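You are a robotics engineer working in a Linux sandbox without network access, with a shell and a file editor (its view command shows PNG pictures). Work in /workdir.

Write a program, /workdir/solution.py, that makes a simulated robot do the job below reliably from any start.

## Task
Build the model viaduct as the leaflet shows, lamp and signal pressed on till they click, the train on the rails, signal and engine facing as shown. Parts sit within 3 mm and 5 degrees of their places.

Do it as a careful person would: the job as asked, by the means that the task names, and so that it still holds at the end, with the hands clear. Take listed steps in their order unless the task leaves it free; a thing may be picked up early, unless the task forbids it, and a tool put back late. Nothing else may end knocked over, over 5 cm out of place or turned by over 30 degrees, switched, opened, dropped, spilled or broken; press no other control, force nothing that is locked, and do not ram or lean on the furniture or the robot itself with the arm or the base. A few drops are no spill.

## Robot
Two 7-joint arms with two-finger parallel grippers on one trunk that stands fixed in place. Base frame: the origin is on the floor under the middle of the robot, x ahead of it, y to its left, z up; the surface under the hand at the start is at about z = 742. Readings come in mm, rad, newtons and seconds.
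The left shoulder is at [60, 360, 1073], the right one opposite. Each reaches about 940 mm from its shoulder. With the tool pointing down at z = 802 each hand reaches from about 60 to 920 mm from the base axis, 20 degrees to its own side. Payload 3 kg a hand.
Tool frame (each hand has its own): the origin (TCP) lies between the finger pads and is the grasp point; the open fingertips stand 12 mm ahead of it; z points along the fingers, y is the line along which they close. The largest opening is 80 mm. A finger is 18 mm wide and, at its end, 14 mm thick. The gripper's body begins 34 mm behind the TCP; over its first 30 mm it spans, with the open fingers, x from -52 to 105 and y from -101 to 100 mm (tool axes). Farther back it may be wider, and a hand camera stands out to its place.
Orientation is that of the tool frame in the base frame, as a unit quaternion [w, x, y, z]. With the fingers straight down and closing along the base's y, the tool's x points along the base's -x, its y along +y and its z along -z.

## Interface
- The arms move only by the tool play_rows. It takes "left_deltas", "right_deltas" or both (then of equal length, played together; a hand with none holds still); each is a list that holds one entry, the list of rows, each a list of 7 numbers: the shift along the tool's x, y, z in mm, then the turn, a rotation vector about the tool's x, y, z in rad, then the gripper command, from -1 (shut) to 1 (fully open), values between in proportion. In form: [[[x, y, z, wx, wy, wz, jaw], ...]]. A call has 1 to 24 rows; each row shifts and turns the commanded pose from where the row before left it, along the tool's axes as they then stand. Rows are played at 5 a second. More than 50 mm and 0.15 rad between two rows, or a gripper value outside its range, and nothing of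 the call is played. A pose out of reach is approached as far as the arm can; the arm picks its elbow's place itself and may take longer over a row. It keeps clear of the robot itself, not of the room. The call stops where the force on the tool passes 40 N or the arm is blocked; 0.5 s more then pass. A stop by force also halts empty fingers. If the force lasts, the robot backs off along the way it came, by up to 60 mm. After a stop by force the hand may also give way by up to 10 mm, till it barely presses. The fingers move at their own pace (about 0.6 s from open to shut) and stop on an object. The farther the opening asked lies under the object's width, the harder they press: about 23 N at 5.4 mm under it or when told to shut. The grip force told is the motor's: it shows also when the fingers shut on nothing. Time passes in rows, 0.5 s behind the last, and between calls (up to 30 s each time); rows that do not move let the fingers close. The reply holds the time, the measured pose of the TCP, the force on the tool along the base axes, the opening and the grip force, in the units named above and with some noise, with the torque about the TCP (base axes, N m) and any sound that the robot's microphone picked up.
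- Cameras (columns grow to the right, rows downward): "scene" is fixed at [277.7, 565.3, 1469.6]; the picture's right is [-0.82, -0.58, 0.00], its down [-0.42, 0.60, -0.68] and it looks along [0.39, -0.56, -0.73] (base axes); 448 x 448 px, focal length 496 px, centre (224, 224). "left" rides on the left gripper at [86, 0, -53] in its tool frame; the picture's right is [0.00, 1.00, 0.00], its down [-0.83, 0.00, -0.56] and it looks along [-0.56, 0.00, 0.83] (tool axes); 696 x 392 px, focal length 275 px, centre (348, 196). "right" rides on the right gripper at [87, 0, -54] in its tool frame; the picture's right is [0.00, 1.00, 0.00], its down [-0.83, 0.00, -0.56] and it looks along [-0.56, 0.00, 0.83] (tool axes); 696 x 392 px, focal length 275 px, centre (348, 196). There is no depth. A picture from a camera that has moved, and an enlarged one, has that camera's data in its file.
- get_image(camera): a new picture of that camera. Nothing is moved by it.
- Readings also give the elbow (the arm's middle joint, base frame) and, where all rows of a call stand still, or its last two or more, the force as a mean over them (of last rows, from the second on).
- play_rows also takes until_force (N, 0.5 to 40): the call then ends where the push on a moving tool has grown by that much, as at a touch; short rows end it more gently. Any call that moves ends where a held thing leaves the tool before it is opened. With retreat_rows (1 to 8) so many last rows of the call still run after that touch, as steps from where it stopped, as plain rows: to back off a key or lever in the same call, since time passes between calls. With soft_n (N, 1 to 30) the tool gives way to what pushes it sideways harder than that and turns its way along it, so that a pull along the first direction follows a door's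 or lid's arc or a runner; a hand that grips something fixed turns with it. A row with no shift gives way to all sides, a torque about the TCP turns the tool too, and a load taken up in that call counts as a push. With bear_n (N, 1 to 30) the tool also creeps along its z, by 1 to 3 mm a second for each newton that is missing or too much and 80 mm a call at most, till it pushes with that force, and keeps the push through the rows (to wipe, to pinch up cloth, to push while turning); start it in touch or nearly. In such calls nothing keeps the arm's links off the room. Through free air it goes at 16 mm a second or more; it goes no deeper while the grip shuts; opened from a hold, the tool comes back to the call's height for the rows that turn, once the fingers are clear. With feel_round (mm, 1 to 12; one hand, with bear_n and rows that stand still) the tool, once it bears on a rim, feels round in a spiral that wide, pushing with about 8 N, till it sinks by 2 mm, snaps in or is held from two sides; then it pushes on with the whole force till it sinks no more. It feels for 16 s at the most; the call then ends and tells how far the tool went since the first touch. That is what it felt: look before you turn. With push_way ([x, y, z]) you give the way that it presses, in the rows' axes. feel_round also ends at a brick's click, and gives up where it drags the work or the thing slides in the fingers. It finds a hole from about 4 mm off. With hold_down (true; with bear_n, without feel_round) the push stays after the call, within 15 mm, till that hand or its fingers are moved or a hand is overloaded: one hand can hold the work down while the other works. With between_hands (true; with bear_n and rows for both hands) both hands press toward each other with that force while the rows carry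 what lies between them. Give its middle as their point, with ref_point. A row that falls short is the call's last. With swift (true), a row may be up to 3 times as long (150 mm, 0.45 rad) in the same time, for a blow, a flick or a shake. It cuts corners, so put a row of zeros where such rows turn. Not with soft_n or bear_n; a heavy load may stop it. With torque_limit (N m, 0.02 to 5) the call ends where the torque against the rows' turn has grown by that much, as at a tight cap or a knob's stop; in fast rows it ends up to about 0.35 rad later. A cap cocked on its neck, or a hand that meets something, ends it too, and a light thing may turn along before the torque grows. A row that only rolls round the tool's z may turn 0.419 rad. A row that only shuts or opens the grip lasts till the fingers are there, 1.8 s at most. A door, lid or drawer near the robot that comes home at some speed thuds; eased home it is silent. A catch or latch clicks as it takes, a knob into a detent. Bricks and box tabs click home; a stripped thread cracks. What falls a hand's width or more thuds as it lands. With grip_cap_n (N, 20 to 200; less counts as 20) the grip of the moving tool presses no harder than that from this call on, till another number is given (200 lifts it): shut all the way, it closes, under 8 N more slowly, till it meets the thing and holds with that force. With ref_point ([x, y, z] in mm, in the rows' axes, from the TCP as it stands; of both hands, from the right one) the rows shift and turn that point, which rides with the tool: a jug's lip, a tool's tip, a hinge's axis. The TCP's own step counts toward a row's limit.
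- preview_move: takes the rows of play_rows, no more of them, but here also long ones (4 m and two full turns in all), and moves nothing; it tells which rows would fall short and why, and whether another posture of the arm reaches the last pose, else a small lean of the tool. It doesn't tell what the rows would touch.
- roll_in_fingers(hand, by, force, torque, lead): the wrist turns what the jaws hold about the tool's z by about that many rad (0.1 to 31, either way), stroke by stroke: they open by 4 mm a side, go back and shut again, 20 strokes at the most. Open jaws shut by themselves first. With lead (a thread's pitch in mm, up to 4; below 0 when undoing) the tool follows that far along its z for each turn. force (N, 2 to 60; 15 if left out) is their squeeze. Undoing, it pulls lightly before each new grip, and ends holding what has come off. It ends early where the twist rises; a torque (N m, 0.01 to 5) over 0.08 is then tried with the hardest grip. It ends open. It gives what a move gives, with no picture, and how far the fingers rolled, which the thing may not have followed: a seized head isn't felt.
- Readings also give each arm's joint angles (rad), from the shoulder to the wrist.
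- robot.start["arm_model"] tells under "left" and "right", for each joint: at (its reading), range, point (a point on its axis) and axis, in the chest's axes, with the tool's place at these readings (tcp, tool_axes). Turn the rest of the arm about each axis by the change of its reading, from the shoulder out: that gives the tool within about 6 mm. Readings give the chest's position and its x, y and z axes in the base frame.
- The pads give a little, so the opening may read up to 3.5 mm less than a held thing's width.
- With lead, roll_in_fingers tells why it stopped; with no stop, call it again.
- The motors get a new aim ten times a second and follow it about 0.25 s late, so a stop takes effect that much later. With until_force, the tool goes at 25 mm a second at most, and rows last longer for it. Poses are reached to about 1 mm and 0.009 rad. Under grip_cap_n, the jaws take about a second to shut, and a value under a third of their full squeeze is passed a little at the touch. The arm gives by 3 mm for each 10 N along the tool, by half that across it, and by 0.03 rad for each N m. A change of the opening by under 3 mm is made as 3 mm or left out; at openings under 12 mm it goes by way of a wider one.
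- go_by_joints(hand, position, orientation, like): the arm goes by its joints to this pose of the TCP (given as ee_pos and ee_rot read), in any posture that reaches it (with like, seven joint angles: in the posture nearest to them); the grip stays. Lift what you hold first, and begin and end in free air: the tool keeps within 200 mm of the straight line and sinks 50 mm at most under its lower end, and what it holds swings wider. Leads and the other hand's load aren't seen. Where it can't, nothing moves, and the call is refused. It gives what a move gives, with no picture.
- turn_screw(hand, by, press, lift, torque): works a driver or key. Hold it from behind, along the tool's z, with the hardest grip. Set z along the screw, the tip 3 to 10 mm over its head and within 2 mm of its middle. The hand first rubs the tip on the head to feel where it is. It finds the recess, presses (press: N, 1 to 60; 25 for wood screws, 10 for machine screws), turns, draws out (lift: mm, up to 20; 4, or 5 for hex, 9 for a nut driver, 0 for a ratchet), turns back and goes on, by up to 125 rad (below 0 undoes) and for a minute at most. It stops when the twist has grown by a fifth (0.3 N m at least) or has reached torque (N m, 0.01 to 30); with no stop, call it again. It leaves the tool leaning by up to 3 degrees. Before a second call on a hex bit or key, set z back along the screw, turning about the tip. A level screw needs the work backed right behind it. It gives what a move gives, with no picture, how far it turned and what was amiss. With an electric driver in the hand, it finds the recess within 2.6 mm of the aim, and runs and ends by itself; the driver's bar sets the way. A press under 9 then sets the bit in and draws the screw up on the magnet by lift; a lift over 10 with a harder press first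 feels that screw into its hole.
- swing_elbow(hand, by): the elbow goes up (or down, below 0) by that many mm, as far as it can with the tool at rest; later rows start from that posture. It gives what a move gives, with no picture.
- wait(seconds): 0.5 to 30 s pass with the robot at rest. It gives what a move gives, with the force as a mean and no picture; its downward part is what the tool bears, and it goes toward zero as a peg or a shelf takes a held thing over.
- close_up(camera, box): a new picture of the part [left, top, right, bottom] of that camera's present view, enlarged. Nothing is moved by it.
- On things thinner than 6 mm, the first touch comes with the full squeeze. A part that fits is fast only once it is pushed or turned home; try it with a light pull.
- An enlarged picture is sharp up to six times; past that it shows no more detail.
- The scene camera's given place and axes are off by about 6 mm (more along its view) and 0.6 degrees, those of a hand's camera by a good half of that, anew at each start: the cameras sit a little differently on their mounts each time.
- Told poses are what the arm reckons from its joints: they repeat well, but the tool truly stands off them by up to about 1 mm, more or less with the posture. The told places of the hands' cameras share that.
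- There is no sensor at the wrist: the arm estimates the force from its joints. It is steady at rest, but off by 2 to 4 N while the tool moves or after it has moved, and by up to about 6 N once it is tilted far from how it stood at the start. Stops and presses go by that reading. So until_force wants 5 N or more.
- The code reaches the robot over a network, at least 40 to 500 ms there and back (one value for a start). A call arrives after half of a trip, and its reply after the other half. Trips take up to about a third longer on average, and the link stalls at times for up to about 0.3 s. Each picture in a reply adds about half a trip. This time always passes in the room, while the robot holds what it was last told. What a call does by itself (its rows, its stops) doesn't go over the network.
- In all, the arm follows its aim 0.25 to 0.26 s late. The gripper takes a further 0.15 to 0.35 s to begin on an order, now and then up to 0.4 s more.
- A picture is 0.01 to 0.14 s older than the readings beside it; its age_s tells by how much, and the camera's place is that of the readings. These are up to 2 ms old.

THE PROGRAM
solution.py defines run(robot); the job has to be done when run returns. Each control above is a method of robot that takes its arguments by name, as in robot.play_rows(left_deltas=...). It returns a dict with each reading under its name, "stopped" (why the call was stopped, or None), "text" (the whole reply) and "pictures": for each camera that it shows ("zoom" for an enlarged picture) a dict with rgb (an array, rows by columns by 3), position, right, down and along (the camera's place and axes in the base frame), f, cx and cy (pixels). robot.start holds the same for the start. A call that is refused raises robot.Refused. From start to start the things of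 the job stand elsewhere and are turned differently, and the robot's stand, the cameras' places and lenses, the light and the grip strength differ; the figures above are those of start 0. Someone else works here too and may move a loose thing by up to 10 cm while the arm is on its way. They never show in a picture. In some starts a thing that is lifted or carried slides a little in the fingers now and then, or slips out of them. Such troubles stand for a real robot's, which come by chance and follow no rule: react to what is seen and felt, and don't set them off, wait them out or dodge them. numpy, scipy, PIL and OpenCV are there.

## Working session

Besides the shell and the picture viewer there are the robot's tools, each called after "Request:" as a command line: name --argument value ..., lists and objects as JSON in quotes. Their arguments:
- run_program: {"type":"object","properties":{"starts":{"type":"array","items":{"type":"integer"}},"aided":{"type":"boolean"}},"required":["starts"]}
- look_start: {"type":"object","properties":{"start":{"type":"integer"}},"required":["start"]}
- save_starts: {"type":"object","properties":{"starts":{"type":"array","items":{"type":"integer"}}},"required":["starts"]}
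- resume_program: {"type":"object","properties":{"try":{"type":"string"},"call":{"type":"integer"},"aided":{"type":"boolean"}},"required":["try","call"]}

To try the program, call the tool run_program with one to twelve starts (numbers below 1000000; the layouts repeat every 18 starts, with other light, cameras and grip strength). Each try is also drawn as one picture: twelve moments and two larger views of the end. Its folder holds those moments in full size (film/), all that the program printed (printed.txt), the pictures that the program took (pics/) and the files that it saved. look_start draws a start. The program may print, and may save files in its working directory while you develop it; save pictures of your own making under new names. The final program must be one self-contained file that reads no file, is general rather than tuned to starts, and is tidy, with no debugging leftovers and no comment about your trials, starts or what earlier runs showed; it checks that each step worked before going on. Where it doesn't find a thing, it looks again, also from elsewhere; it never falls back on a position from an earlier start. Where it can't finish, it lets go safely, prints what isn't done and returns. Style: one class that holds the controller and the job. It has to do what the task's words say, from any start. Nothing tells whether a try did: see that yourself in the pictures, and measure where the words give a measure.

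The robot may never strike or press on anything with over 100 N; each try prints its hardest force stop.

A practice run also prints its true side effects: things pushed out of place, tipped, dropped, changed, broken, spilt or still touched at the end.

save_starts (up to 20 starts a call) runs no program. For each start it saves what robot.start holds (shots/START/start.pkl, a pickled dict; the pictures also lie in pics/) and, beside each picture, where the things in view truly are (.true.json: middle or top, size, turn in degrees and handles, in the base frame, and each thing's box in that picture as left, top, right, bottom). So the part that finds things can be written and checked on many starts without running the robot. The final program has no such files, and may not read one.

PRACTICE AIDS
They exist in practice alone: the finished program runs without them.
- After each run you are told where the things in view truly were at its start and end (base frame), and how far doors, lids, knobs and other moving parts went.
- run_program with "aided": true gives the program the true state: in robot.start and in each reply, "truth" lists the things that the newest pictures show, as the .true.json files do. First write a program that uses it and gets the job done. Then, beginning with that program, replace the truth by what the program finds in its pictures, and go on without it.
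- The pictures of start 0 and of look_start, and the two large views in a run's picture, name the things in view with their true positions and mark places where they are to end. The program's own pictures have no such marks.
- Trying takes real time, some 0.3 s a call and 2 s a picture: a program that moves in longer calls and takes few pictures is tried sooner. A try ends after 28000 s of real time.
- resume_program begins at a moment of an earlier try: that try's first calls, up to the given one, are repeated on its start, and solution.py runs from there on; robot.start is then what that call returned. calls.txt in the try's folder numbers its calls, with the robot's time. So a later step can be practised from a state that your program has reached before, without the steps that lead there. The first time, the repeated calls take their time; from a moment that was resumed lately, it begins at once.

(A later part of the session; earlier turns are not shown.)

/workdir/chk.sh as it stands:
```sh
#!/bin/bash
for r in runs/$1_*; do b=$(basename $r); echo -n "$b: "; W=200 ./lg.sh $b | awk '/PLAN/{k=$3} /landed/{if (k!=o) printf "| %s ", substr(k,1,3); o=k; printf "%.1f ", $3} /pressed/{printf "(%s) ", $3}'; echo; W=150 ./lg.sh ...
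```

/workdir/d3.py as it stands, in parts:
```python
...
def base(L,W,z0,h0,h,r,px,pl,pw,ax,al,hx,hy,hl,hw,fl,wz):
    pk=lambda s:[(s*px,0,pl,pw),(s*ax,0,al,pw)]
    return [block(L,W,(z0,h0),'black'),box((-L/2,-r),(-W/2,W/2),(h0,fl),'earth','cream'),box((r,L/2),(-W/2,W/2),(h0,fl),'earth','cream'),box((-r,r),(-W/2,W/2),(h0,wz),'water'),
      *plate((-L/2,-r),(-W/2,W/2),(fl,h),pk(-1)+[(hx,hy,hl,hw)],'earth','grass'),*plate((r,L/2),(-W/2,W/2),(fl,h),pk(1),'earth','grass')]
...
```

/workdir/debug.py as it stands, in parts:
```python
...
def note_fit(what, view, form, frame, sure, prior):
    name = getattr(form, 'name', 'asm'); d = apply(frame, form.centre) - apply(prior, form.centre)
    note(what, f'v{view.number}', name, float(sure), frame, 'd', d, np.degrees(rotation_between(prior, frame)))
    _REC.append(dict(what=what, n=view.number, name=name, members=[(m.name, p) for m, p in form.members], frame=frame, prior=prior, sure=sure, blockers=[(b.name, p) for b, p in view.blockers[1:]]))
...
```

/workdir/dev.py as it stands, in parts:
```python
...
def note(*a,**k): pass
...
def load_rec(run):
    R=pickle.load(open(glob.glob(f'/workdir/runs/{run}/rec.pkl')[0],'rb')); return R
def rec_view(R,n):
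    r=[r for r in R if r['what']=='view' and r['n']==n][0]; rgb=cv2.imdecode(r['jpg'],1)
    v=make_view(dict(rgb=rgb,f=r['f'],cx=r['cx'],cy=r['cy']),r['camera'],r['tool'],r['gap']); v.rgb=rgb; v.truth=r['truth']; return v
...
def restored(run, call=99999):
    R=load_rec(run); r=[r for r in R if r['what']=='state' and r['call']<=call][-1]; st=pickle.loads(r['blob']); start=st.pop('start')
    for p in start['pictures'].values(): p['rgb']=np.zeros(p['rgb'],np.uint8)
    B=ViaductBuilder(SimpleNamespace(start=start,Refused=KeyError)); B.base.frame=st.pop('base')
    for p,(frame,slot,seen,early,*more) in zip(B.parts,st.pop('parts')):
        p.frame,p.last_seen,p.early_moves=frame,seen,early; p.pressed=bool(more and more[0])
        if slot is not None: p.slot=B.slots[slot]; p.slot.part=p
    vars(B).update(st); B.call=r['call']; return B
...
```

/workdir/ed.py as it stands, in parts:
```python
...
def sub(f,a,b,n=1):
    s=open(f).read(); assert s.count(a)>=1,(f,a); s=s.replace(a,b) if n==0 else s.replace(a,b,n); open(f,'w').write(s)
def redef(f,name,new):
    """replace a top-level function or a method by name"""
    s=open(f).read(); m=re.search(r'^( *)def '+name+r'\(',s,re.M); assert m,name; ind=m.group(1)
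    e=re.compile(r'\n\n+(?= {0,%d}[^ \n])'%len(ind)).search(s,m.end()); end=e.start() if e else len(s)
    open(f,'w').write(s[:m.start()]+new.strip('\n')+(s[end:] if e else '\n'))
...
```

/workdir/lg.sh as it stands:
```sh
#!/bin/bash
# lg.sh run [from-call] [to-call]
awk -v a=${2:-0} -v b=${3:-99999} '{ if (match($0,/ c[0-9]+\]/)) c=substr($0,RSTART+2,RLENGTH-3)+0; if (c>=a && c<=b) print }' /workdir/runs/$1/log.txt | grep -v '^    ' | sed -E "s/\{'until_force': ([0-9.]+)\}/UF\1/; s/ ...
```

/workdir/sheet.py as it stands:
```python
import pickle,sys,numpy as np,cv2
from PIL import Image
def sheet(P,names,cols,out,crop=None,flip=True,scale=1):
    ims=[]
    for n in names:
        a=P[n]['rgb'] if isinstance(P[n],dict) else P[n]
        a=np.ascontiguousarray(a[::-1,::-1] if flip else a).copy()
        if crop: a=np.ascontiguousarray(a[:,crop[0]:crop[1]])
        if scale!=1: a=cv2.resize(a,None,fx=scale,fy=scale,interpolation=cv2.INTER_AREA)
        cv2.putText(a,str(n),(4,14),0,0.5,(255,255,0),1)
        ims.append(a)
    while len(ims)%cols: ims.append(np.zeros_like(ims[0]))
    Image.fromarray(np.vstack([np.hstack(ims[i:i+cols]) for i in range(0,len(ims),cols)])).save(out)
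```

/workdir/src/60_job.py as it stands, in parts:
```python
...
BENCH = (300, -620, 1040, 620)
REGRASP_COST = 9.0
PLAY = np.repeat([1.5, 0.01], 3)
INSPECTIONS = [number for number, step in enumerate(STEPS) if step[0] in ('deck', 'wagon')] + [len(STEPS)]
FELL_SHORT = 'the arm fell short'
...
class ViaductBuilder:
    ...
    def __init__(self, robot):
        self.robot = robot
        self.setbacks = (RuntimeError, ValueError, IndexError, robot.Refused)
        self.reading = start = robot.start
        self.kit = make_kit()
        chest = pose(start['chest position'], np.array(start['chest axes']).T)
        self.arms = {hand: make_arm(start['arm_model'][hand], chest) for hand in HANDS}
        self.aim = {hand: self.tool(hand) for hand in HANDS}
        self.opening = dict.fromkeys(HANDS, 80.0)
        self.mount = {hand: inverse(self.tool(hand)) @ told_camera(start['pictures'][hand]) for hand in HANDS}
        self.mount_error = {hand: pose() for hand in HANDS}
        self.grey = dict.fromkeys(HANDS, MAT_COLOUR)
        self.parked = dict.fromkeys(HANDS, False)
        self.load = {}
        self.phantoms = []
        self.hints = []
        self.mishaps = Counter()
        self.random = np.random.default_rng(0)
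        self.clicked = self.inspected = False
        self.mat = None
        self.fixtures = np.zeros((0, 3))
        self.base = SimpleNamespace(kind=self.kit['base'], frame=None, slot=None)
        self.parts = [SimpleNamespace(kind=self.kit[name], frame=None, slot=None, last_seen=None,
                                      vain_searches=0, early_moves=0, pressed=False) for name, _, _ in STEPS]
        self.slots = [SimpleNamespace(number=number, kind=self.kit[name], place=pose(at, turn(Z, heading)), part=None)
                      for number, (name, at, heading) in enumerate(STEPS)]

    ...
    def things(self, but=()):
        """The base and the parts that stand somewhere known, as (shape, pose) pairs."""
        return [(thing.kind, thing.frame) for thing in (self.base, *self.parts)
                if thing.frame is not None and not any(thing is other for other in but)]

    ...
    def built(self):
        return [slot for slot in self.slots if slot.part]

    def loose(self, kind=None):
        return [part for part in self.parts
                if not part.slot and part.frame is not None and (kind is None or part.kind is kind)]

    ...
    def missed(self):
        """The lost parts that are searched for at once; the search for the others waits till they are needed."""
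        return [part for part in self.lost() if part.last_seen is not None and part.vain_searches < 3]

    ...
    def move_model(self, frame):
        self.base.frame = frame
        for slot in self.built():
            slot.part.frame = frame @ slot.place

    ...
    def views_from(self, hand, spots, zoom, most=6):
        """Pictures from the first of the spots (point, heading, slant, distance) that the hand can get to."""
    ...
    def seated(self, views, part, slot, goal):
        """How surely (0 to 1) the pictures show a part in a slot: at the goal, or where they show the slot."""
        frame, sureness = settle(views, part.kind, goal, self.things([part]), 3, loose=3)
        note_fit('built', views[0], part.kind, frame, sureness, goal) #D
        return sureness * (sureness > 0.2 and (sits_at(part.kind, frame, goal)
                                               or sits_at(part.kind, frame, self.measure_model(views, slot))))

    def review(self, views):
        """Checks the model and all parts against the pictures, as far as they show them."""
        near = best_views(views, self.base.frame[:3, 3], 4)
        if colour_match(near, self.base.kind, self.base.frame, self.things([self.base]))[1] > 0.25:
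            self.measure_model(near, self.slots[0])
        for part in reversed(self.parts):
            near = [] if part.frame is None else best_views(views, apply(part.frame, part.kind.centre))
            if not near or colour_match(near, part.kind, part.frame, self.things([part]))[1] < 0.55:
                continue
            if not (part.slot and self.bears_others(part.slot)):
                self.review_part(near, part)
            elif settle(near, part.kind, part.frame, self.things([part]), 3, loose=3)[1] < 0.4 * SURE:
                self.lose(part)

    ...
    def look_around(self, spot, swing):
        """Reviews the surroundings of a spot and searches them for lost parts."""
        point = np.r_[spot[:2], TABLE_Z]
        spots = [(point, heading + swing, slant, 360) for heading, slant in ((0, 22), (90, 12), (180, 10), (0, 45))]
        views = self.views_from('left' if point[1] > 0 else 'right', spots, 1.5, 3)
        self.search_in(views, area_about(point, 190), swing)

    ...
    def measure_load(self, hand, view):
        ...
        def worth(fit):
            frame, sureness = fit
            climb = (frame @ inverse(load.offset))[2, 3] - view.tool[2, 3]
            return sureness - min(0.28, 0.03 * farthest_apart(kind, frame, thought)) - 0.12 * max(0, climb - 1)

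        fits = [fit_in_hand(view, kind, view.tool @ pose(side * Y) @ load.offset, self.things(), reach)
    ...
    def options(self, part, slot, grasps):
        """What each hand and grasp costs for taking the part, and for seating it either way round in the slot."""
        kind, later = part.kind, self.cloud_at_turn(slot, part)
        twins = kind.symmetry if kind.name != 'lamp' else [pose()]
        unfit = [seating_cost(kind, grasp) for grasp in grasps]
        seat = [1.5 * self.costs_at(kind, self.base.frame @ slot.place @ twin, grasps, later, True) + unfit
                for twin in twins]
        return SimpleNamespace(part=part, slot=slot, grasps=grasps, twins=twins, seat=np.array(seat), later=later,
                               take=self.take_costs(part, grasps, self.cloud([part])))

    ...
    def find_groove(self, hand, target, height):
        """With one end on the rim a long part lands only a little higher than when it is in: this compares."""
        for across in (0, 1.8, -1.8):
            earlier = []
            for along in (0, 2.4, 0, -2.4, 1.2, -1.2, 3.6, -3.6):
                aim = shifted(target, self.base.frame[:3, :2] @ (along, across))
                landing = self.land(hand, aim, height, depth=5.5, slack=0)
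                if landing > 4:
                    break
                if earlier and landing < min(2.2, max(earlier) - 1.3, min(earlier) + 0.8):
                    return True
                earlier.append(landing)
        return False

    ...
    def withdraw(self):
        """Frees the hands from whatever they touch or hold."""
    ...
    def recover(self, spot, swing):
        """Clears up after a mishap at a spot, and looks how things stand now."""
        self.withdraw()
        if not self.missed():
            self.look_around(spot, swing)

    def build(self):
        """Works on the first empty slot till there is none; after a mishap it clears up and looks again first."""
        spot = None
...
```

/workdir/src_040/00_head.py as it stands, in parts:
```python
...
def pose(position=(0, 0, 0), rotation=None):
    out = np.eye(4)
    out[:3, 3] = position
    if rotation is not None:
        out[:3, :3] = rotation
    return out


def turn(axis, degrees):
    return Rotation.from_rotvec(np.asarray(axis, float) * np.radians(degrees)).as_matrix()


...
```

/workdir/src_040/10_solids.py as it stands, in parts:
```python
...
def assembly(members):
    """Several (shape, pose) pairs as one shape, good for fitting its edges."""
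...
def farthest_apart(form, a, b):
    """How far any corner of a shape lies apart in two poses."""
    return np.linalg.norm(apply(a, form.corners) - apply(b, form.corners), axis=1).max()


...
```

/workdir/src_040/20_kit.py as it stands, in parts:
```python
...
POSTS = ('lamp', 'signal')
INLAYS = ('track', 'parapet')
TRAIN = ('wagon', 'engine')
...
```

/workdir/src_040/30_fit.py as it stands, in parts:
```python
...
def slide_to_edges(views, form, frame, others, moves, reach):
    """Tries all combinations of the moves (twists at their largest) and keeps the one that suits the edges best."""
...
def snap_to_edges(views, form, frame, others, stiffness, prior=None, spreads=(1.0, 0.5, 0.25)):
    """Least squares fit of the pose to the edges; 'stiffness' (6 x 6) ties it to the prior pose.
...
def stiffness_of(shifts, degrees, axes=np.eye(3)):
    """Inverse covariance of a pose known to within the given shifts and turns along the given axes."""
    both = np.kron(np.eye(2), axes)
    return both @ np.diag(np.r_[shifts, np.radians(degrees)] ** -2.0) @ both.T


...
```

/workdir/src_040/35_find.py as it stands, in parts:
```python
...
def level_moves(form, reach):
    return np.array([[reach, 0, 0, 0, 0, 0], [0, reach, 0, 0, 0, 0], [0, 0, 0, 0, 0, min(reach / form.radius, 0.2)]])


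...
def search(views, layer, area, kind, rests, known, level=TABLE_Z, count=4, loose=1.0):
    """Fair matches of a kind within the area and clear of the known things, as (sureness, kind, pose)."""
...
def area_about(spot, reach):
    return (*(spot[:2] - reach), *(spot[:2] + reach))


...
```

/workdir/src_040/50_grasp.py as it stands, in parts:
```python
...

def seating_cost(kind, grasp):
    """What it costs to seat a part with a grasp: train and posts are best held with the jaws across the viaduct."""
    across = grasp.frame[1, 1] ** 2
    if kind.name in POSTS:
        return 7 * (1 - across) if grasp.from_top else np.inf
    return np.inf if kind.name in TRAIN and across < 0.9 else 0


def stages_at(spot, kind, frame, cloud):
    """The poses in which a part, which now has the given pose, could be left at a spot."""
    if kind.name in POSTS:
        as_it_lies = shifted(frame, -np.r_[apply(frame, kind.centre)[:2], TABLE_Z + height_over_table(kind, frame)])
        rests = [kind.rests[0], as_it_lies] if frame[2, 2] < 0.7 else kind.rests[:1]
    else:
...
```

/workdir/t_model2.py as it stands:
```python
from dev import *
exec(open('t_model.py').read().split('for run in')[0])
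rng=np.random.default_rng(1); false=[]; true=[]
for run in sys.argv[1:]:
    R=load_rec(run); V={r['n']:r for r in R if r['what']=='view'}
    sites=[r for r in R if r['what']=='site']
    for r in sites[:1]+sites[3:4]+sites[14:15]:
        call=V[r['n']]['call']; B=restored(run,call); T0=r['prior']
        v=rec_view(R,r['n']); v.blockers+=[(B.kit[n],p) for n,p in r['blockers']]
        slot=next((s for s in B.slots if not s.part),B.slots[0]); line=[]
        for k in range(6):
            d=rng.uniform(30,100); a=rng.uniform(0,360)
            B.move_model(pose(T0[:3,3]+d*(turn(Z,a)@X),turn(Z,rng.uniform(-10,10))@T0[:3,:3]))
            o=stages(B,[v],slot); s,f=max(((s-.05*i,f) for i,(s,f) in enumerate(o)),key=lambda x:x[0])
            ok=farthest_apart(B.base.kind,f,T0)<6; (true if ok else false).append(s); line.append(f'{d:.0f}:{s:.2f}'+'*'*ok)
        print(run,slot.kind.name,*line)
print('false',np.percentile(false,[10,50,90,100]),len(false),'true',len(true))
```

```bash
cd /workdir; sed -i "s/'\*'\*ok/'*'*int(ok)/" t_model2.py; export OMP_NUM_THREADS=1 OPENBLAS_NUM_THREADS=1; python t_model2.py 040_start88 040_start90 040_start91 040_start92 > o1.txt & python t_model2.py 039_start82 039_start83 039_start84 039_start85 > o2.txt; wait; cat o1.txt o2.txt
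```

```text
040_start88 abutment 66:0.26 96:0.40 88:0.47 32:0.88* 53:0.47 62:0.40
040_start88 abutment 44:0.51 50:0.34 97:0.38 49:0.47 66:0.43 84:0.26
040_start88 arch 33:0.79* 34:0.41 72:0.51 66:0.36 40:0.44 85:0.46
040_start90 abutment 43:0.36 90:0.37 49:0.41 80:0.39 45:0.48 97:0.36
040_start90 abutment 93:0.28 32:0.88* 88:0.39 47:0.51 88:0.69 42:0.87*
040_start90 arch 78:0.54 30:0.81* 37:0.38 81:0.36 91:0.28 54:0.31
040_start91 abutment 100:0.40 35:0.84* 79:0.40 59:0.38 71:0.48 56:0.46
040_start91 abutment 38:0.90* 52:0.55 98:0.40 83:0.38 78:0.58 64:0.64
040_start91 arch 65:0.36 84:0.33 98:0.37 89:0.23 43:0.41 89:0.30
040_start92 abutment 74:0.49 52:0.54 44:0.43 55:0.48 57:0.56 65:0.34
040_start92 abutment 82:0.50 93:0.43 100:0.00 72:0.46 55:0.54 61:0.61
040_start92 arch 39:0.83* 57:0.50 90:0.41 50:0.47 35:0.36 84:0.39
false [0.3  0.41 0.54 0.69] 64 true 8
039_start82 abutment 66:0.58 96:0.39 88:0.47 32:0.90* 53:0.28 62:0.45
039_start82 abutment 44:0.48 50:0.67 97:0.54 49:0.42 66:0.38 84:0.51
039_start82 arch 33:0.83* 34:0.46 72:0.38 66:0.24 40:0.40 85:0.44
039_start83 abutment 43:0.85* 90:0.53 49:0.54 80:0.46 45:0.85* 97:0.45
039_start83 abutment 93:0.64 32:0.90* 88:0.37 47:0.57 88:0.35 42:0.90*
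039_start83 arch 78:0.52 30:0.83* 37:0.48 81:0.46 91:0.41 54:0.43
039_start84 abutment 100:0.36 35:0.76* 79:0.22 59:0.37 71:0.32 56:0.61
039_start84 abutment 38:0.87* 52:0.45 98:0.41 83:0.20 78:0.27 64:0.54
039_start84 arch 65:0.38 84:0.20 98:0.19 89:0.21 43:0.41 89:0.25
039_start85 abutment 74:0.43 52:0.47 44:0.38 55:0.48 57:0.44 65:0.30
039_start85 abutment 82:0.25 93:0.74 100:0.46 72:0.42 55:0.41 61:0.34
039_start85 arch 39:0.86* 57:0.41 90:0.39 50:0.43 35:0.86* 84:0.33
false [0.25 0.42 0.54 0.74] 61 true 11
```

```bash
cd /workdir; cat > t_model3.py <<'EOF'
from dev import *
allv=[]
for run in sys.argv[1:]:
    R=load_rec(run); V={r['n']:r for r in R if r['what']=='view'}; last=None; first=None; low=[]
    states=[r['call'] for r in R if r['what']=='state']; Bs={}
    for r in R:
        if r['what']=='site':
            call=V[r['n']]['call']
            if not any(c<=call for c in states): continue
            c=max(c for c in states if c<=call)
            if c!=last: B=restored(run,call); first=None
            last=c; B.move_model(r['prior'])
            v=rec_view(R,r['n']); v.blockers+=[(B.kit[n],p) for n,p in r['blockers']]
            views=[v] if first is None or not r['blockers'] else [first,v]
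            if first is None and r['blockers']: first=v
            slot=next((s for s in B.slots if not s.part),B.slots[0]) if r['blockers'] else B.slots[0]
            members = [(B.base.kind, pose())]+[(o.kind, o.place) for o in B.built() if o is not slot]
            others = B.things([B.base, *(o.part for o in B.built())]); whole=assembly(members)
            s=snap_to_edges(views, whole, r['prior'], others, stiffness_of((3, 3, 1.5), (0.3, 0.3, 2)), spreads=(1.2, 0.6))[1]
            allv.append(s)
            if s<0.8: low.append((r['n'],slot.kind.name if r['blockers'] else 'review',round(s,2)))
    print(run,low,flush=True)
print(np.percentile(allv,[0,1,5,10,50]),len(allv))
EOF
export OMP_NUM_THREADS=1 OPENBLAS_NUM_THREADS=1; timeout 550 python t_model3.py $(ls runs | grep -E '^(038|040)_') > o1.txt 2>&1 & timeout 550 python t_model3.py $(ls runs | grep -E '^(039|037)_') > o2.txt 2>&1; wait; cat o1.txt o2.txt
```

```text
038_start74 []
038_start75 [(81, 'track', 0.75), (82, 'track', 0.79)]
038_start76 []
038_start77 []
038_start78 []
038_start79 [(88, 'parapet', 0.78)]
038_start80 []
040_start87 [(28, 'abutment', 0.51), (29, 'abutment', 0.6), (30, 'abutment', 0.69)]
040_start88 [(90, 'parapet', 0.79)]
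040_start89 []
040_start90 []
040_start91 []
040_start92 []
040_start93 []
[0.51 0.79 0.85 0.87 0.95] 583
037_start64 []
037_start67 []
037_start69 []
037_start70 []
037_start71 []
037_start72 [(49, 'review', 0.78), (95, 'parapet', 0.78), (96, 'parapet', 0.8)]
037_start73 []
039_start80 []
039_start81 [(68, 'arch', 0.78), (69, 'arch', 0.79), (90, 'parapet', 0.76), (91, 'parapet', 0.78)]
039_start82 [(81, 'parapet', 0.75), (82, 'parapet', 0.76), (93, 'lamp', 0.77), (110, 'engine', 0.75), (111, 'engine', 0.79), (124, 'review', 0.69)]
039_start83 []
039_start84 []
039_start85 []
039_start86 []
[0.69 0.78 0.83 0.86 0.93] 557
```

```bash
cd /workdir; ./chk.sh 040 | cut -c1-700; W=150 ./lg.sh 040_start89 | grep -E "parapet|miss|MISHAP" | head -60
```

```text
040_start87: | abu -0.5 1.5 | pie -0.6 -0.2 | hut 0.4 | arc -0.0 -0.1 0.3 | dec -0.9 | tra -1.0 1.7 -0.9 | par 0.6 3.1 0.2 -1.5 1.1 -2.1 | lam 0.6 (True) | sig 1.2 (True) | wag -0.1 | eng -0.7 
[c56] MISHAP the fingers met something on their way to the signal
[c225] MISHAP the arch is not where it was
040_start88: | abu 0.4 5.8 6.1 0.4 | pie 0.7 0.5 | hut -0.5 | arc 0.6 0.5 -0.5 | dec 0.3 | tra -0.4 2.1 -0.6 | par 1.0 3.5 0.6 2.2 5.0 2.3 7.1 1.9 1.7 1.9 4.1 0.4 3.0 0.2 | lam 1.0 (True) | sig 0.7 (True) | wag 1.1 | eng -0.3 
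[c574] closely wagon [628.7 -36.1 875.8] 4 [0.0, 0.43, 0.38] <628.4,-34.6,862.7 yaw-91.8 tilt0.4>
040_start89: | abu -0.4 0.3 | pie 0.5 0.5 | hut 0.0 | arc 0.7 0.1 -0.2 | dec -1.0 | tra -1.0 1.7 -0.9 | par -0.7 1.9 -1.1 -4.2 -4.3 -4.0 -4.0 -4.2 -4.0 -4.0 -4.1 0.2 0.1 0.2 0.0 -0.2 -0.0 0.1 -0.2 -4.1 -3.9 -4.2 -4.5 -4.3 -4.2 -4.2 -4.3 -6.0 -5.4 -6.0 -5.9 -5.5 -5.9 -5.9 -5.4 -5.2 -5.3 -5.1 -5.2 -5.4 -5.3 -5.4 -5.3 -5.2 -5.1 -5.0 -5.0 -5.3 -5.2 -5.3 -5.1 -6.0 -5.8 -5.6 -5.9 -5.2 -5.2 -5.4 -5.6 -4.6 -4.6 -4.7 -4.4 -4.8 -4.7 -5.0 -4.7 -5.4 -5.3 -4.8 -5.2 -5.2 -5.2 -5.4 -5.2 -0.8 2.1 -1.0 | lam 0.4 (True) | sig -0.5 (True) | wag 0.4 | eng -0.5 
[c590] MISHAP the parapet does not go in
040_start90: | abu 1.1 0.5 | pie 0.4 0.4 | hut 6.0 6.0 5.8 7.0 6.9 1.3 | arc -0.4 0.1 -0.1 | dec -0.1 | tra -0.1 2.6 0.0 | par -1.0 1.6 -1.2 -0.2 2.2 -0.5 | lam -0.1 (True) | sig 1.7 (True) | wag 0.1 | eng -0.4 
040_start91: | abu 5.5 5.4 -0.2 1.0 | pie 0.3 -0.3 | hut -0.1 | arc -0.4 -0.2 -0.9 | dec 0.3 | tra -0.2 2.4 -0.4 | par 0.3 3.4 0.7 -0.6 2.2 -0.6 | lam 0.1 (True) | sig 1.4 (True) | wag -0.4 | eng -0.3 
[c475] closely engine [ 710.3 -389.3 762.3] 4 [0.0, 0.64] <710.1,-389.3,743.0 yaw-139.4 tilt0.7>
040_start92: | abu 1.0 0.8 | pie 0.2 0.2 | hut 0.5 | arc 0.4 0.5 0.6 | dec -0.2 | tra -0.1 0.0 0.3 0.9 -0.1 0.9 1.8 0.6 3.3 3.3 0.0 | par -0.4 2.4 -0.0 -1.0 1.7 -1.0 | lam 1.4 (True) | sig 1.7 (True) | wag 0.7 | eng 1.7 
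040_start93: | abu 1.4 0.3 | pie 0.6 -0.6 | hut 1.5 | arc -0.6 0.1 0.5 | dec 0.0 | tra -0.2 1.2 -0.0 2.5 -0.3 | par -0.4 1.7 -0.4 4.6 4.7 -0.4 2.4 -0.4 | lam 0.4 (True) | sig 1.2 (True) | wag -0.1 | eng -0.1 
[c176] MISHAP the arch slipped out of the fingers
[c194] closely arch [584.4 220.9 762.4] 4 [0.0, 0.8] <584.6,220.8,742.7 yaw176.2 tilt0.1>
[c482] MISHAP the wagon slipped out of the fingers
[c510] closely wagon [ 635.2 -257. 755.6] 4 [0.0, 0.8] <634.8,-257.4,743.0 yaw2.6 tilt0.7>
[c47] found parapet 0.95 <775.6,-285.5,742.4 yaw90.9 tilt1.1>
[c47] found parapet 0.89 <557.4,-387.4,742.5 yaw86.9 tilt1.5>
[c61] miss [0.5 0.6 0.9]
[c82] miss [1. 1.2 0.9]
[c100] miss [1.2 1.1 0.2]
[c120] miss [0.4 1.2 0.5]
[c140] miss [0.9 0.8 0.2]
[c160] miss [1.3 0.8 0.5]
[c180] miss [1. 0.7 0.6]
[c201] miss [0.8 0.2 0.5]
[c219] review parapet 0.62 <557.4,-387.6,742.5 yaw86.7 tilt1.1>
[c219] review parapet 0.79 <776.3,-285.9,742.0 yaw90.9 tilt2.0>
[c232] miss [1.4 0.7 1.4]
[c252] miss [0.5 0.8 0.8]
[c266] PLAN parapet right cost 3.90 w 8.20 lean 1 0 from <557.4,-387.6,742.5 yaw86.7 tilt1.1> to slot
[c269] loose v74 parapet 1.01 <557.0,-387.3,741.8 yaw86.9 tilt1.0> d [-0.4 0.3 -0.7] [-0.1 0.1 0.2]
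[c275] load v75 parapet 0.81 <625.3,-178.3,879.3 yaw86.2 tilt0.1> d [-0.2 -0.1 0. ] [ 0.3 0. -0. ]
[c278] load v76 parapet 0.89 <683.9,-132.7,861.7 yaw86.0 tilt0.8> d [ 0.3 -0.1 0. ] [-0. -0.1 -0.2]
[c278] miss [1.6 0.3 0.9]
[c292] built v77 parapet 0.92 <683.2,-132.4,849.9 yaw86.9 tilt0.8> d [ 0.1 0.1 -1. ] [ 0.9 -0.1 0.4]
[c292] PLAN parapet right cost 19.78 w 8.20 lean 40 40 from <776.3,-285.9,742.0 yaw90.9 tilt2.0> to slot
[c295] loose v78 parapet 1.03 <775.3,-286.5,741.5 yaw90.9 tilt2.0> d [-1. -0.6 -0.5] [ 0. -0. -0.]
[c302] load v79 parapet 1.03 <588.4,-76.2,880.0 yaw86.5 tilt1.5> d [0. 0. 0.] [-0.7 0.2 0.1]
[c305] load v80 parapet 0.93 <638.5,-130.4,858.2 yaw86.7 tilt0.9> d [ 0.1 -1.1 -3.4] [-0.4 -0.1 0.1]
[c305] miss [1.1 0.5 5.6]
[c307] load v81 parapet 0.52 <637.9,-130.1,861.3 yaw86.9 tilt0.2> d [-0.1 -0.2 -0.2] [ 0.2 -0.2 0.2]
[c307] miss [1.8 0.5 1.7]
[c405] load v82 parapet 0.91 <638.8,-131.3,858.0 yaw86.1 tilt0.9> d [-0.1 -1.9 -4.4] [-0.3 -0.1 -0.3]
[c405] miss [1. 2.3 4.8]
[c407] load v83 parapet 0.86 <639.1,-128.1,861.8 yaw86.0 tilt0.8> d [ 0.1 -0.2 -0.1] [ 0.2 -0.2 -0.1]
[c407] miss [0.5 0.8 1. ]
[c499] load v84 parapet 0.53 <638.5,-128.2,861.6 yaw86.0 tilt1.3> d [-0.1 -0.1 -0.1] [ 0. -0. 0.]
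[c499] miss [1.4 0.6 0.8]
[c590] MISHAP the parapet does not go in
[c602] found parapet 0.92 <426.2,-2.6,741.4 yaw30.4 tilt0.9>
[c602] PLAN parapet right cost 3.90 w 8.20 lean 1 1 from <426.2,-2.6,741.4 yaw30.4 tilt0.9> to slot
[c604] loose v88 parapet 0.99 <426.4,-2.8,740.6 yaw30.4 tilt1.5> d [ 0. -0.2 -0.8] [ 0.3 -0.5 0. ]
[c610] load v89 parapet 0.87 <583.0,-173.6,880.7 yaw86.0 tilt0.9> d [-0.2 -0.3 -0. ] [ 0. -0.3 -0. ]
[c613] load v90 parapet 0.86 <641.1,-128.9,862.4 yaw86.1 tilt0.6> d [ 0. -0.1 0.4] [-0.1 -0.1 0. ]
[c613] miss [1. 1.9 1. ]
[c627] built v91 parapet 0.83 <638.9,-130.9,850.1 yaw85.8 tilt0.6> d [-1.4 -0.3 -1.1] [ 0.6 -0.1 -0.4]
[c672] miss [0.3 0.7 0.5]
[c723] miss [1. 1.4 0.9]
[c736] built v109 parapet 0.72 <682.4,-134.3,850.3 yaw-94.5 tilt0.5> d [ 0.6 -0.3 -1.2] [0.1 0.2 0. ]
[c736] built v108 parapet 0.92 <639.1,-130.9,850.4 yaw-94.7 tilt1.6> d [-0.1 -0.1 -0.8] [-0.4 -1.1 -0.2]
[c741] built v110 parapet 0.74 <682.7,-134.7,850.2 yaw-94.5 tilt0.6> d [ 0.8 -0.1 -1.5] [-0.4 -0.1 -0.2]
[c741] built v111 parapet 0.98 <639.3,-131.2,850.2 yaw-94.5 tilt1.4> d [ 0.1 0. -1. ] [-0.1 -0.9 -0.1]
[c754] miss [0.8 0.2 0.5]
[c772] miss [1.2 0.6 0.7]
[c785] built v122 parapet 0.84 <639.0,-130.6,850.2 yaw-94.7 tilt1.1> d [-0.6 -0.1 -0.9] [-0.4 -0.8 -0.2]
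[c790] built v125 parapet 0.91 <639.3,-131.8,849.9 yaw-94.3 tilt1.5> d [-0.1 -0.6 -1.8] [ 0.4 -1. 0.1]
```

```bash
cd /workdir; cat > e84.py <<'EOF'
from ed import *
sub(J,"        self.clicked = self.inspected = False\n","        self.clicked = self.inspected = False\n        self.model_support = 1.0\n")
sub(J,'''    def loose(self, kind=None):''','''    def members(self, but=None):
        """The base and the built parts, but for one slot's, as (shape, pose on the base) pairs."""
        return [(self.base.kind, pose())] + [(slot.kind, slot.place) for slot in self.built() if slot is not but]

    def loose(self, kind=None):''')
redef(J,'measure_model','''
    def fit_model(self, views, guess, but=None):
        """The model's pose near a guess, sought the farther the poorer it fits, and the share of its edges found."""
        whole, others = assembly(self.members(but)), [(part.kind, part.frame) for part in self.loose()]
        leeway, fits = stiffness_of((3, 3, 1.5), (0.3, 0.3, 2)), []
        for reaches in ((4,), (12, 4), (30, 10, 4)):
            frame = guess
            for reach in reaches:
                frame = slide_to_edges(views, whole, frame, others, level_moves(whole, reach), reach)
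            frame, support, _ = snap_to_edges(views, whole, frame, others, leeway, spreads=(1.2, 0.6))
            fits.append((frame, support - 0.05 * len(fits)))
            if support > 0.8:
                break
        if len(fits) > 1: note('model', f'v{views[-1].number}', *(x for fit in fits for x in fit)) #D
        return max(fits, key=lambda fit: fit[1])

    def find_model(self):
        """Looks for the model from high up, all round the place where it was."""
        kind, before = self.base.kind, self.base.frame
        spots = [(before[:3, 3], heading, 16, 440) for heading in (0, 70, -70)]
        views = self.views_from('left' if before[1, 3] > 0 else 'right', spots, 1.3, 2)
        area = area_about(before[:3, 3], 270)
        found = search(views, cache(partial(plan_layer, views, area)), area, kind, kind.rests[:1], [], count=2)
        guesses = [before] + [frame @ pose(rotation=turn(Z, 180 * (frame[:3, 0] @ before[:3, 0] < 0)))
                              for _, _, frame in found]
        frame, self.model_support = max((self.fit_model(views, guess) for guess in guesses), key=lambda fit: fit[1])
        note('model found', len(views), self.model_support, frame, before) #D
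        self.move_model(frame)

    def measure_model(self, views, slot):
        """Updates the model's pose; gives the slot's pose as told by the parts next to it."""
        frame, self.model_support = self.fit_model(views, self.base.frame, slot)
        if self.model_support < POOR_SUPPORT:
            raise RuntimeError('the model is not where it was')
        self.move_model(frame)
        supports, others = [], [(part.kind, part.frame) for part in self.loose()]
        for form, place in self.members(slot):
            if place[2, 3] + form.high[2] > slot.place[2, 3] - 25:
                supports.append((form, place))
            else:
                others.append((form, frame @ place))
        leeway = stiffness_of((0.7, 0.7, 0.5), (0.3, 0.3, 0.5))
        site, support, _ = snap_to_edges(views, assembly(supports), frame, others, leeway, spreads=(0.6, 0.3, 0.2))
        note_fit('site', views[-1], assembly(supports), site, support, frame) #D
        return site @ slot.place
''')
sub(J,'''            self.measure_model(near, self.slots[0])
''','''            frame, self.model_support = self.fit_model(near, self.base.frame)
            if self.model_support < POOR_SUPPORT:
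                self.find_model()
            else:
                self.move_model(frame)
''')
sub(J,'''        self.withdraw()
        if not self.missed():
''','''        self.withdraw()
        if self.model_support < POOR_SUPPORT + 0.15:
            self.find_model()
            self.look_around(self.base.frame[:3, 3], swing)
        if not self.missed():
''')
sub(J,"REGRASP_COST = 9.0\n","REGRASP_COST = 9.0\nPOOR_SUPPORT = 0.6\n")
sub(J,'''            return sureness - min(0.28, 0.03 * farthest_apart(kind, frame, thought)) - 0.12 * max(0, climb - 1)
''','''            unlikely = max(0, climb - 1) + 0.5 * max(0, -climb - 1) * (kind.name in INLAYS)
            return sureness - min(0.28, 0.03 * farthest_apart(kind, frame, thought)) - 0.12 * unlikely
''')
sub(J,"depth=5.5, slack=0","depth=7.5, slack=0")
redef(G,'seating_cost','''
def seating_cost(kind, grasp):
    """What it costs to seat a part with a grasp.

    Train and posts are best held with the jaws across the viaduct, and inlays not by an end, about which they pivot.
    """
    across = grasp.frame[1, 1] ** 2
    if kind.name in POSTS:
        return 7 * (1 - across) if grasp.from_top else np.inf
    if kind.name in INLAYS:
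        return 25 * (abs(grasp.frame[0, 3]) > 50)
    return np.inf if kind.name in TRAIN and across < 0.9 else 0
''')
EOF
python e84.py; grep -n "def assembly" -A22 src/10_solids.py; grep -n "INLAYS\|^TRAIN\|^POSTS" src/20_kit.py; grep -n "STEPS" -A12 src/20_kit.py | head -30
```

```text
155:def assembly(members):
156-    """Several (shape, pose) pairs as one shape, good for fitting its edges."""
157-    def gathered(field, moved):
158-        return np.concatenate([moved(frame, getattr(form.edges, field)) for form, frame in members])
159-
160-    def turned(frame, vectors):
161-        return vectors @ frame[:3, :3].T
162-
163-    edges = SimpleNamespace(points=gathered('points', apply), half=gathered('half', turned),
164-                            normals=gathered('normals', turned), crisp=gathered('crisp', lambda _, crisp: crisp))
165-    low, high = edges.points.min(0), edges.points.max(0)
166-    return SimpleNamespace(edges=edges, members=members, centre=(low + high) / 2, radius=np.linalg.norm(high - low) / 2)
167-
168-
169-def gap_between(form, frame, cloud, limit):
170-    """The least distance, up to the limit, from a shape to a cloud of points."""
171-    local = (cloud - frame[:3, 3]) @ frame[:3, :3]
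172-    for axis in (2, 0, 1):
173-        local = local[(local[:, axis] > form.low[axis] - limit) & (local[:, axis] < form.high[axis] + limit)]
174-    return min(limit, clearance(form.planes, local).min()) if len(local) else limit
175-
176-
177-def height_over_table(form, frames):
166:POSTS = ('lamp', 'signal')
167:INLAYS = ('track', 'parapet')
168:TRAIN = ('wagon', 'engine')
159:STEPS = [('abutment', (-107, 0, 10), 180), ('abutment', (107, 0, 10), 0),
160-         ('pier', (-35, 0, 10), 0), ('pier', (35, 0, 10), 0), ('hut', (-70, -44, 10), 0),
161-         ('arch', (-70, 0, 64), 0), ('arch', (70, 0, 64), 0), ('arch', (0, 0, 64), 0),
162-         ('deck', (0, 0, 99), 0), ('track', (0, 0, 110), 0),
163-         ('parapet', (0, 21.5, 109), 0), ('parapet', (0, -21.5, 109), 0),
164-         ('lamp', (-103, 21.5, 114), 0), ('signal', (103, 21.5, 114), 0),
165-         ('wagon', (-36, 0, 119.6), 0), ('engine', (36, 0, 119.6), 0)]
166-POSTS = ('lamp', 'signal')
167-INLAYS = ('track', 'parapet')
168-TRAIN = ('wagon', 'engine')
169-
170-
171-# ---------------------------------------------------------------- the hand, in the tool frame
```

```bash
cd /workdir; ls start0 start0/pics shots | head -40; cat judge.py
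```

```text
shots:
0
1
10
11
12
13
14
15
16
17
2
3
4
5
6
7
8
9

start0:
pics

start0/pics:
000_left.json
000_left.png
000_right.json
000_right.png
000_scene.json
000_scene.png
"""judge.py < pasted 'truly, at the end' lines: errors of each listed part against its place on the base"""
import re,sys,numpy as np
P={'tall brick abutment':[((-106,0,49),180),((106,0,49),0)],'brick pier':[((-35,0,31),None),((35,0,31),None)],'model lineside hut':[((-70,-44,17),None)],
'brick arch':[((x,0,76),None) for x in(-70,0,70)],'viaduct deck':[((0,0,102),0)],'railway track':[((0,0,108),None)],'long brick parapet':[((0,y,110),None) for y in(-21.5,21.5)],
'model lamp post':[((-103,21.5,131),'any')],'model railway signal':[((99,21.5,132),0)],'model coal wagon':[((-36,0,125),None)],'model steam engine':[((36,0,131),0)]}
for l in sys.stdin:
    T=[(n.strip(),np.array(eval(p)),float(a)) for n,p,a in re.findall(r'([a-z ]+) middle (\[[^\]]+\]), turned (-?[\d.]+)',l)]
    if not T: continue
    _,b,ba=[t for t in T if 'base' in t[0]][0]; c,s=np.cos(np.radians(ba)),np.sin(np.radians(ba)); R=np.array([[c,s,0],[-s,c,0],[0,0,1]]); out=[]
    for n,p,a in T:
        if n not in P: continue
        q=R@(p-b); e,h=min(((np.linalg.norm(q-at),h) for at,h in P[n]),key=lambda x:x[0])
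        da=0 if h=='any' else (a-ba+90)%180-90 if h is None else (a-ba-h+180)%360-180
        out.append((e,da,n.split()[-1]))
    print(len(out),'worst mm %.1f %s'%(max(out)[0],max(out)[2]),'worst deg %.0f'%max(abs(o[1]) for o in out))
```

View /workdir/start0/pics/000_scene.png

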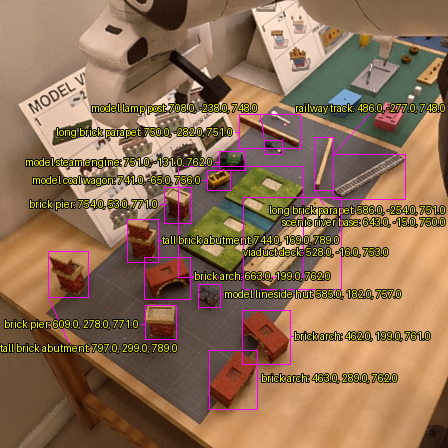

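```bash
cd /workdir; ls -t v | head -80 | tr '\n' ' '; echo; ls pics | head; cat t_leaf.py | head -30
```

```text
fit.png b2.txt b1.txt land.txt f2.png f1.png s2.pkl s1.pkl fit2.png stick.png ways12.pkl ways3.pkl a.txt loads.pkl ways16.pkl ways2.pkl ways15.pkl ways11.pkl ways10.pkl ways13.pkl ways14.pkl a.png top1.png ways9.pkl top.png stuck9.pkl stuck1.pkl ways8.pkl ways7.pkl ways6.pkl ways0.pkl ways5.pkl ways17.pkl ways4.pkl top9.png top7.png ways1.pkl far.png feat17.pkl feat8.pkl feat16.pkl feat7.pkl feat15.pkl feat6.pkl feat14.pkl feat5.pkl feat13.pkl feat4.pkl feat12.pkl feat3.pkl feat11.pkl feat2.pkl feat10.pkl feat1.pkl feat0.pkl feat9.pkl world17.pkl world8.pkl world16.pkl world7.pkl world15.pkl world6.pkl world14.pkl world5.pkl world13.pkl world4.pkl world12.pkl world3.pkl world2.pkl world11.pkl world1.pkl world10.pkl world0.pkl world9.pkl fit1.png rows.pkl set1.pkl set2.pkl layer.png known16.pkl 
from dev import *
rows=[]
def strip(name,views):
    layer=cache(partial(plan_layer,views,BENCH)); mat=find_mat(layer,BENCH); c,_,seen=layer(TABLE_Z)
    i=int((mat[2]-BENCH[0])/CELL); c=c[i-10:i+35]; seen=seen[i-10:i+35]
    L=c+MAT_COLOUR; g=L[...,0]+(L[...,2]-L[...,1])/3; rgb=np.exp(np.dstack([g+L[...,1],g,g-L[...,2]]))-25
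    rgb=(rgb.clip(0,255)*(seen>0)[...,None]).astype(np.uint8)
    P=find_leaflets(layer,BENCH,mat); bar=np.zeros((4,rgb.shape[1],3),np.uint8)
    for y in np.unique(P[:,1]): j=int((y-BENCH[1])/CELL); bar[:,max(j,0):max(j+4,0)]=(255,0,0)
    j=int((mat[3]-BENCH[1])/CELL); bar[:,j:j+2]=(0,255,0)
    img=cv2.resize(np.vstack([rgb,bar])[::-1,::-1],None,fx=2,fy=1.6,interpolation=cv2.INTER_NEAREST); cv2.putText(img,name,(2,70),0,.5,(255,255,0),1); rows.append(img)
cal=pickle.load(open('cal.pkl','rb'))[0]
for s in (1,9,11,15,16):
    P=pickle.load(open(f'runs/007_start{s}/pics.pkl','rb')); strip(str(s),[realview(P[f's_{h}{i}'],cal[s,h]) for h in('left','right') for i in range(6)])
for run in sys.argv[1:]:
    R=load_rec(run); call=[r for r in R if r['what']=='state'][0]['call']
    vs=[rec_view(R,r['n']) for r in R if r['what']=='view' and r['call']<=call and abs(r['f']/275-1.7)<.06]
    strip(run,[v for v in vs if v.camera[2,2]<-.93][-13:])
Image.fromarray(np.vstack(rows)).save('v/top.png')
```

```bash
cd /workdir; sed -n 1,158p src/20_kit.py; ls v | grep -i -E "leaf|lf" ; ls runs | head -20
```

```text
# ---------------------------------------------------------------- the kit
# Each part's origin is the middle of its underside; x runs along the viaduct and z up.

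def base_solids():
    solids = [block(270, 120, (0, 7), 'black'), box((-18, 18), (-60, 60), (7, 8.2), 'water')]
    for side in (-1, 1):
        xs = sorted((18 * side, 135 * side))
        pockets = [(35 * side, 0, 24.8, 40.8), (107 * side, 0, 28.8, 40.8)] + [(-70, -44, 30.8, 20.8)] * (side < 0)
        solids.append(box(xs, (-60, 60), (7, 10), 'earth', 'cream'))
        solids += plate(xs, (-60, 60), (10, 16), pockets, 'earth', 'grass')
    return solids


def pier_solids():
    return [block(24, 40, (0, 4.8), 'stone', chamfer=(1.2, 0)), block(19.8, 35.8, (4.8, 50), 'brick'),
            block(28, 44, (50, 54), 'stone', 'cream'),
            *plate((-14, 14), (-22, 22), (54, 59), [(0, 0, 20.8, 36.8)], 'stone')]


def abutment_solids():
    return [block(28, 40, (0, 4.6), 'stone', chamfer=(1.2, 0)), block(23.8, 35.8, (4.6, 50), 'brick'),
            box((-16, 14), (-22, 22), (50, 54), 'stone', 'pit'),
            *plate((-16, 14), (-22, 22), (54, 59), [(-6.9, 0, 11, 36.8)], 'stone'),
            block(13, 35.9, (59, 90), 'brick', at=(5.45, 0)),
            block(13, 35.9, (90, 94), 'stone', at=(5.45, 0), chamfer=(0, 1.2))]


def hut_solids():
    roof = [(x, y, z) for x in (-15.4, 15.4) for y, z in ((-10.8, 22.2), (10.8, 22.2), (0, 31.1))]
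    return [block(30, 20, (0, 6), 'earth', chamfer=(1, 0)), block(29.6, 19.9, (6, 22.2), 'wall'),
            block(5.4, 20.1, (6, 19), 'door'), solid(roof, 'wall', 'slate')]


def arch_solids():
    solids = [*plate((-34.55, 34.55), (-18, 18), (34.1, 40), [(0, 0, 17.6, 17.6)], 'red')]
    vault = [(25 * np.cos(a), 5 + 25 * np.sin(a)) for a in np.radians(np.linspace(0, 180, 9))]
    for (x0, z0), (x1, z1) in zip(vault, vault[1:]):
        solids.append(solid([(x, y, z) for y in (-17.9, 17.9)
                             for x, low in ((x0, z0), (x1, z1)) for z in (low, 34.1)], 'brick'))
    for side in (-1, 1):
        solids.append(block(9.5, 36, (0, 4.9), 'stone', at=(29.75 * side, 0), chamfer=(1.2, 0)))
        solids.append(block(9.5, 35.8, (4.9, 34.1), 'brick', at=(29.75 * side, 0)))
    return solids


def deck_solids():
    pockets = [(0, 0, 200.8, 25), (0, 21.5, 170.8, 8.6), (0, -21.5, 170.8, 8.6)]
    return [*(block(16, 16, (0, 5), 'stone', at=(x, 0), chamfer=(1.2, 0)) for x in (-70, 0, 70)),
            block(242, 58.2, (5, 11), 'stone', 'cream'), *plate((-121, 121), (-29.1, 29.1), (11, 15), pockets, 'stone'),
            *(lathe([(2.5, 15), (2.5, 20.3), (1.4, 22)], 'brass', (x, 21.5), 12) for x in (-103, 103))]


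def track_solids():
    return [block(200, 24.2, (0, 9), 'ballast', chamfer=(1.2, 0)),
            *(block(200, 2.1, (9, 11.5), 'black', 'steel', at=(0, y)) for y in (-8.1, 8.1))]


def parapet_solids():
    return [block(170, 7.9, (0, 16.4), 'brick', chamfer=(1, 0)), block(170, 8.2, (16.4, 18.4), 'stone')]


def post_foot(paint):
    return [solid(lathe([(7.5, 0), (7.5, 8)], paint).points @ turn(Z, 22.5), paint),
            lathe([(7.5, 8), (7.5, 13), (2.9, 16)], paint)]


def lamp_solids():
    return [*post_foot('dark green'), lathe([(2.45, 16), (2, 38)], 'dark green'),
            lathe([(2.6, 38), (4.7, 45)], 'glass'), lathe([(5.2, 45), (0.8, 49)], 'dark green')]


def signal_solids():
    return [*post_foot('white'), lathe([(2.45, 16), (2, 51.5)], 'white'), lathe([(2.6, 51.5), (0.3, 55.5)], 'black'),
            *(box(xs, (-3.2, -2), (43.6, 48.2), paint)
              for xs, paint in (((-15, -12), 'scarlet'), ((-12, -9.6), 'white'), ((-9.6, 2.6), 'scarlet')))]


def wheels(xs):
    rim = [(6 * np.cos(a), side, 6 + 6 * np.sin(a)) for a in np.radians(range(0, 360, 30)) for side in (-1.2, 1.2)]
    return [solid(np.add((x, y, 0), rim), 'black') for x in xs for y in (-7.5, 7.5)]


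def wagon_solids():
    return [block(43.8, 23.9, (9.2, 12.6), 'black'),
            block(44.2, 23.9, (12.6, 26.4), 'yellow', 'load'), *wheels((-11, 11)),
            *(block(1, 22.2, (6.3, 12.5), 'scarlet', at=(x, 0)) for x in (-21.8, 21.8))]


def engine_solids():
    roof = [(x, side * y, z) for x in (-25.9, -8.9) for side in (-1, 1) for y, z in ((12.4, 36.3), (6.5, 38.7))]
    return [block(52.6, 24, (10.8, 13.6), 'black'), block(30, 12.6, (4, 10.8), 'black'), *wheels((-13, 13)),
            box((-24.7, -9.9), (-12.3, 12.3), (13.6, 36.3), 'green'), solid(roof, 'black'),
            box((-9.9, 14), (-12, 12), (13.6, 23.9), 'green'),
            lathe([(7.6, -9.9), (7.6, 18)], 'green', (0, 23.2), 12, True),
            lathe([(7.6, 18), (7.6, 24.7)], 'black', (0, 23.2), 12, True),
            lathe([(3.8, 29), (3.8, 33.2), (1.9, 35.2)], 'brass', (4, 0)),
            lathe([(2.2, 29), (2.9, 39)], 'black', (21.2, 0)),
            *(block(0.7, 22.1, (7.8, 13.5), 'scarlet', at=(x, 0)) for x in (-26.65, 26.65))]


def resting_poses(form, symmetry):
    """The ways a shape can lie on a flat top, each as a pose with the shape's centre over the origin."""
    hulls = [ConvexHull(s.points) for s in form.solids]
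    mass_centre = np.average([h.points.mean(0) for h in hulls], axis=0, weights=[h.volume for h in hulls])
    facets = ConvexHull(form.corners).equations
    heights = -(facets[:, :3] @ mass_centre + facets[:, 3])
    downs = []
    for down in (-Z, X, -X, Y, -Y, Z):
        for _ in range(20):
            down = facets[np.argmax(facets[:, :3] @ down / heights), :3]
        sole = form.corners[form.corners @ down > (form.corners @ down).max() - 0.3]
        steady = np.ptp(sole, axis=0).max() > 0.25 * np.ptp(form.corners @ down)
        if steady and all(down @ twin[:3, :3] @ other < 0.95 for other in downs for twin in symmetry):
            downs.append(down)
    return [lowered(form, down) for down in downs]


def leaning_poses(form, symmetry):
    """Poses in which a shape stands on one of its edges, as it does when it leans on something."""
    downs = []
    for axis, angle in product((X, Y, Z), np.arange(0, 360, 22.5)):
        down = turn(axis, angle) @ np.roll(axis, 1)
        low = np.ptp(form.corners @ down) < 105
        if low and angle % 90 and all(down @ twin[:3, :3] @ other < 0.98 for other in downs for twin in symmetry):
            downs.append(down)
    return [lowered(form, down) for down in downs]


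def lowered(form, down):
    """The pose in which a direction of a shape points down, its centre over the origin and its lowest point at 0."""
    rotation = Rotation.align_vectors([-Z], [down])[0].as_matrix()
    middle = rotation @ form.centre
    return pose((-middle[0], -middle[1], -(form.corners @ rotation[2]).min()), rotation)


def make_kind(name, solids, fold=1, spacing=4.0):
    """A kind of part: its shape, the turns about z that leave it looking the same, and its ways to lie."""
    kind = shape(solids, spacing)
    kind.name = name
    kind.symmetry = [pose(rotation=turn(Z, 360 * i / fold)) for i in range(fold)]
    kind.rests = resting_poses(kind, kind.symmetry)
    kind.leanings = leaning_poses(kind, kind.symmetry)
    kind.pinches = cache(partial(pinches_of, kind))
    return kind


def make_kit():
    kinds = [make_kind('base', base_solids(), spacing=5),
             make_kind('abutment', abutment_solids()), make_kind('pier', pier_solids(), 2),
             make_kind('hut', hut_solids(), 2, 3), make_kind('arch', arch_solids(), 2),
             make_kind('deck', deck_solids()), make_kind('track', track_solids(), 2),
             make_kind('parapet', parapet_solids(), 2), make_kind('lamp', lamp_solids(), 8, 2.5),
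             make_kind('signal', signal_solids(), spacing=2.5), make_kind('wagon', wagon_solids(), 2, 3),
             make_kind('engine', engine_solids(), spacing=3)]
    return {kind.name: kind for kind in kinds}


# The leaflet's steps in their order: the part, its place on the base, and its turn about z there.
002_start1
003_start0
004_start0
005_start0
006_start0
007_start0
007_start1
007_start11
007_start15
007_start16
007_start2
007_start4
007_start9
008_start1
009_start0
010_start0
011_start0
012_start0
012_start2
012_start3
```

```bash
cd /workdir; for r in 002_start1 003_start0 004_start0; do echo $r; ls runs/$r runs/$r/pics | head -40 | tr '\n' ' '; echo; done
```

```text
002_start1
runs/002_start1: pics  runs/002_start1/pics: 000_left.json 000_left.png 000_right.json 000_right.png 000_scene.json 000_scene.png 
003_start0
runs/003_start0: calls.txt film film.png pics pics.pkl printed.txt solution.py  runs/003_start0/pics: 000_left.json 000_left.png 000_right.json 000_right.png 000_scene.json 000_scene.png 002_left.json 002_left.png 003_zoom.json 003_zoom.png 004_zoom.json 004_zoom.png 005_zoom.json 005_zoom.png 006_zoom.json 006_zoom.png 007_zoom.json 007_zoom.png 008_zoom.json 008_zoom.png 009_zoom.json 009_zoom.png 010_zoom.json 010_zoom.png 011_zoom.json 011_zoom.png 
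004_start0
runs/004_start0: calls.txt film film.png pics pics.pkl printed.txt solution.py  runs/004_start0/pics: 000_left.json 000_left.png 000_right.json 000_right.png 000_scene.json 000_scene.png 002_left.json 002_left.png 004_left.json 004_left.png 006_zoom.json 006_zoom.png 007_zoom.json 007_zoom.png 008_zoom.json 008_zoom.png 009_zoom.json 009_zoom.png 010_zoom.json 010_zoom.png 011_zoom.json 011_zoom.png 012_zoom.json 012_zoom.png 013_zoom.json 013_zoom.png 016_left.json 016_left.png 017_zoom.json 017_zoom.png 
```

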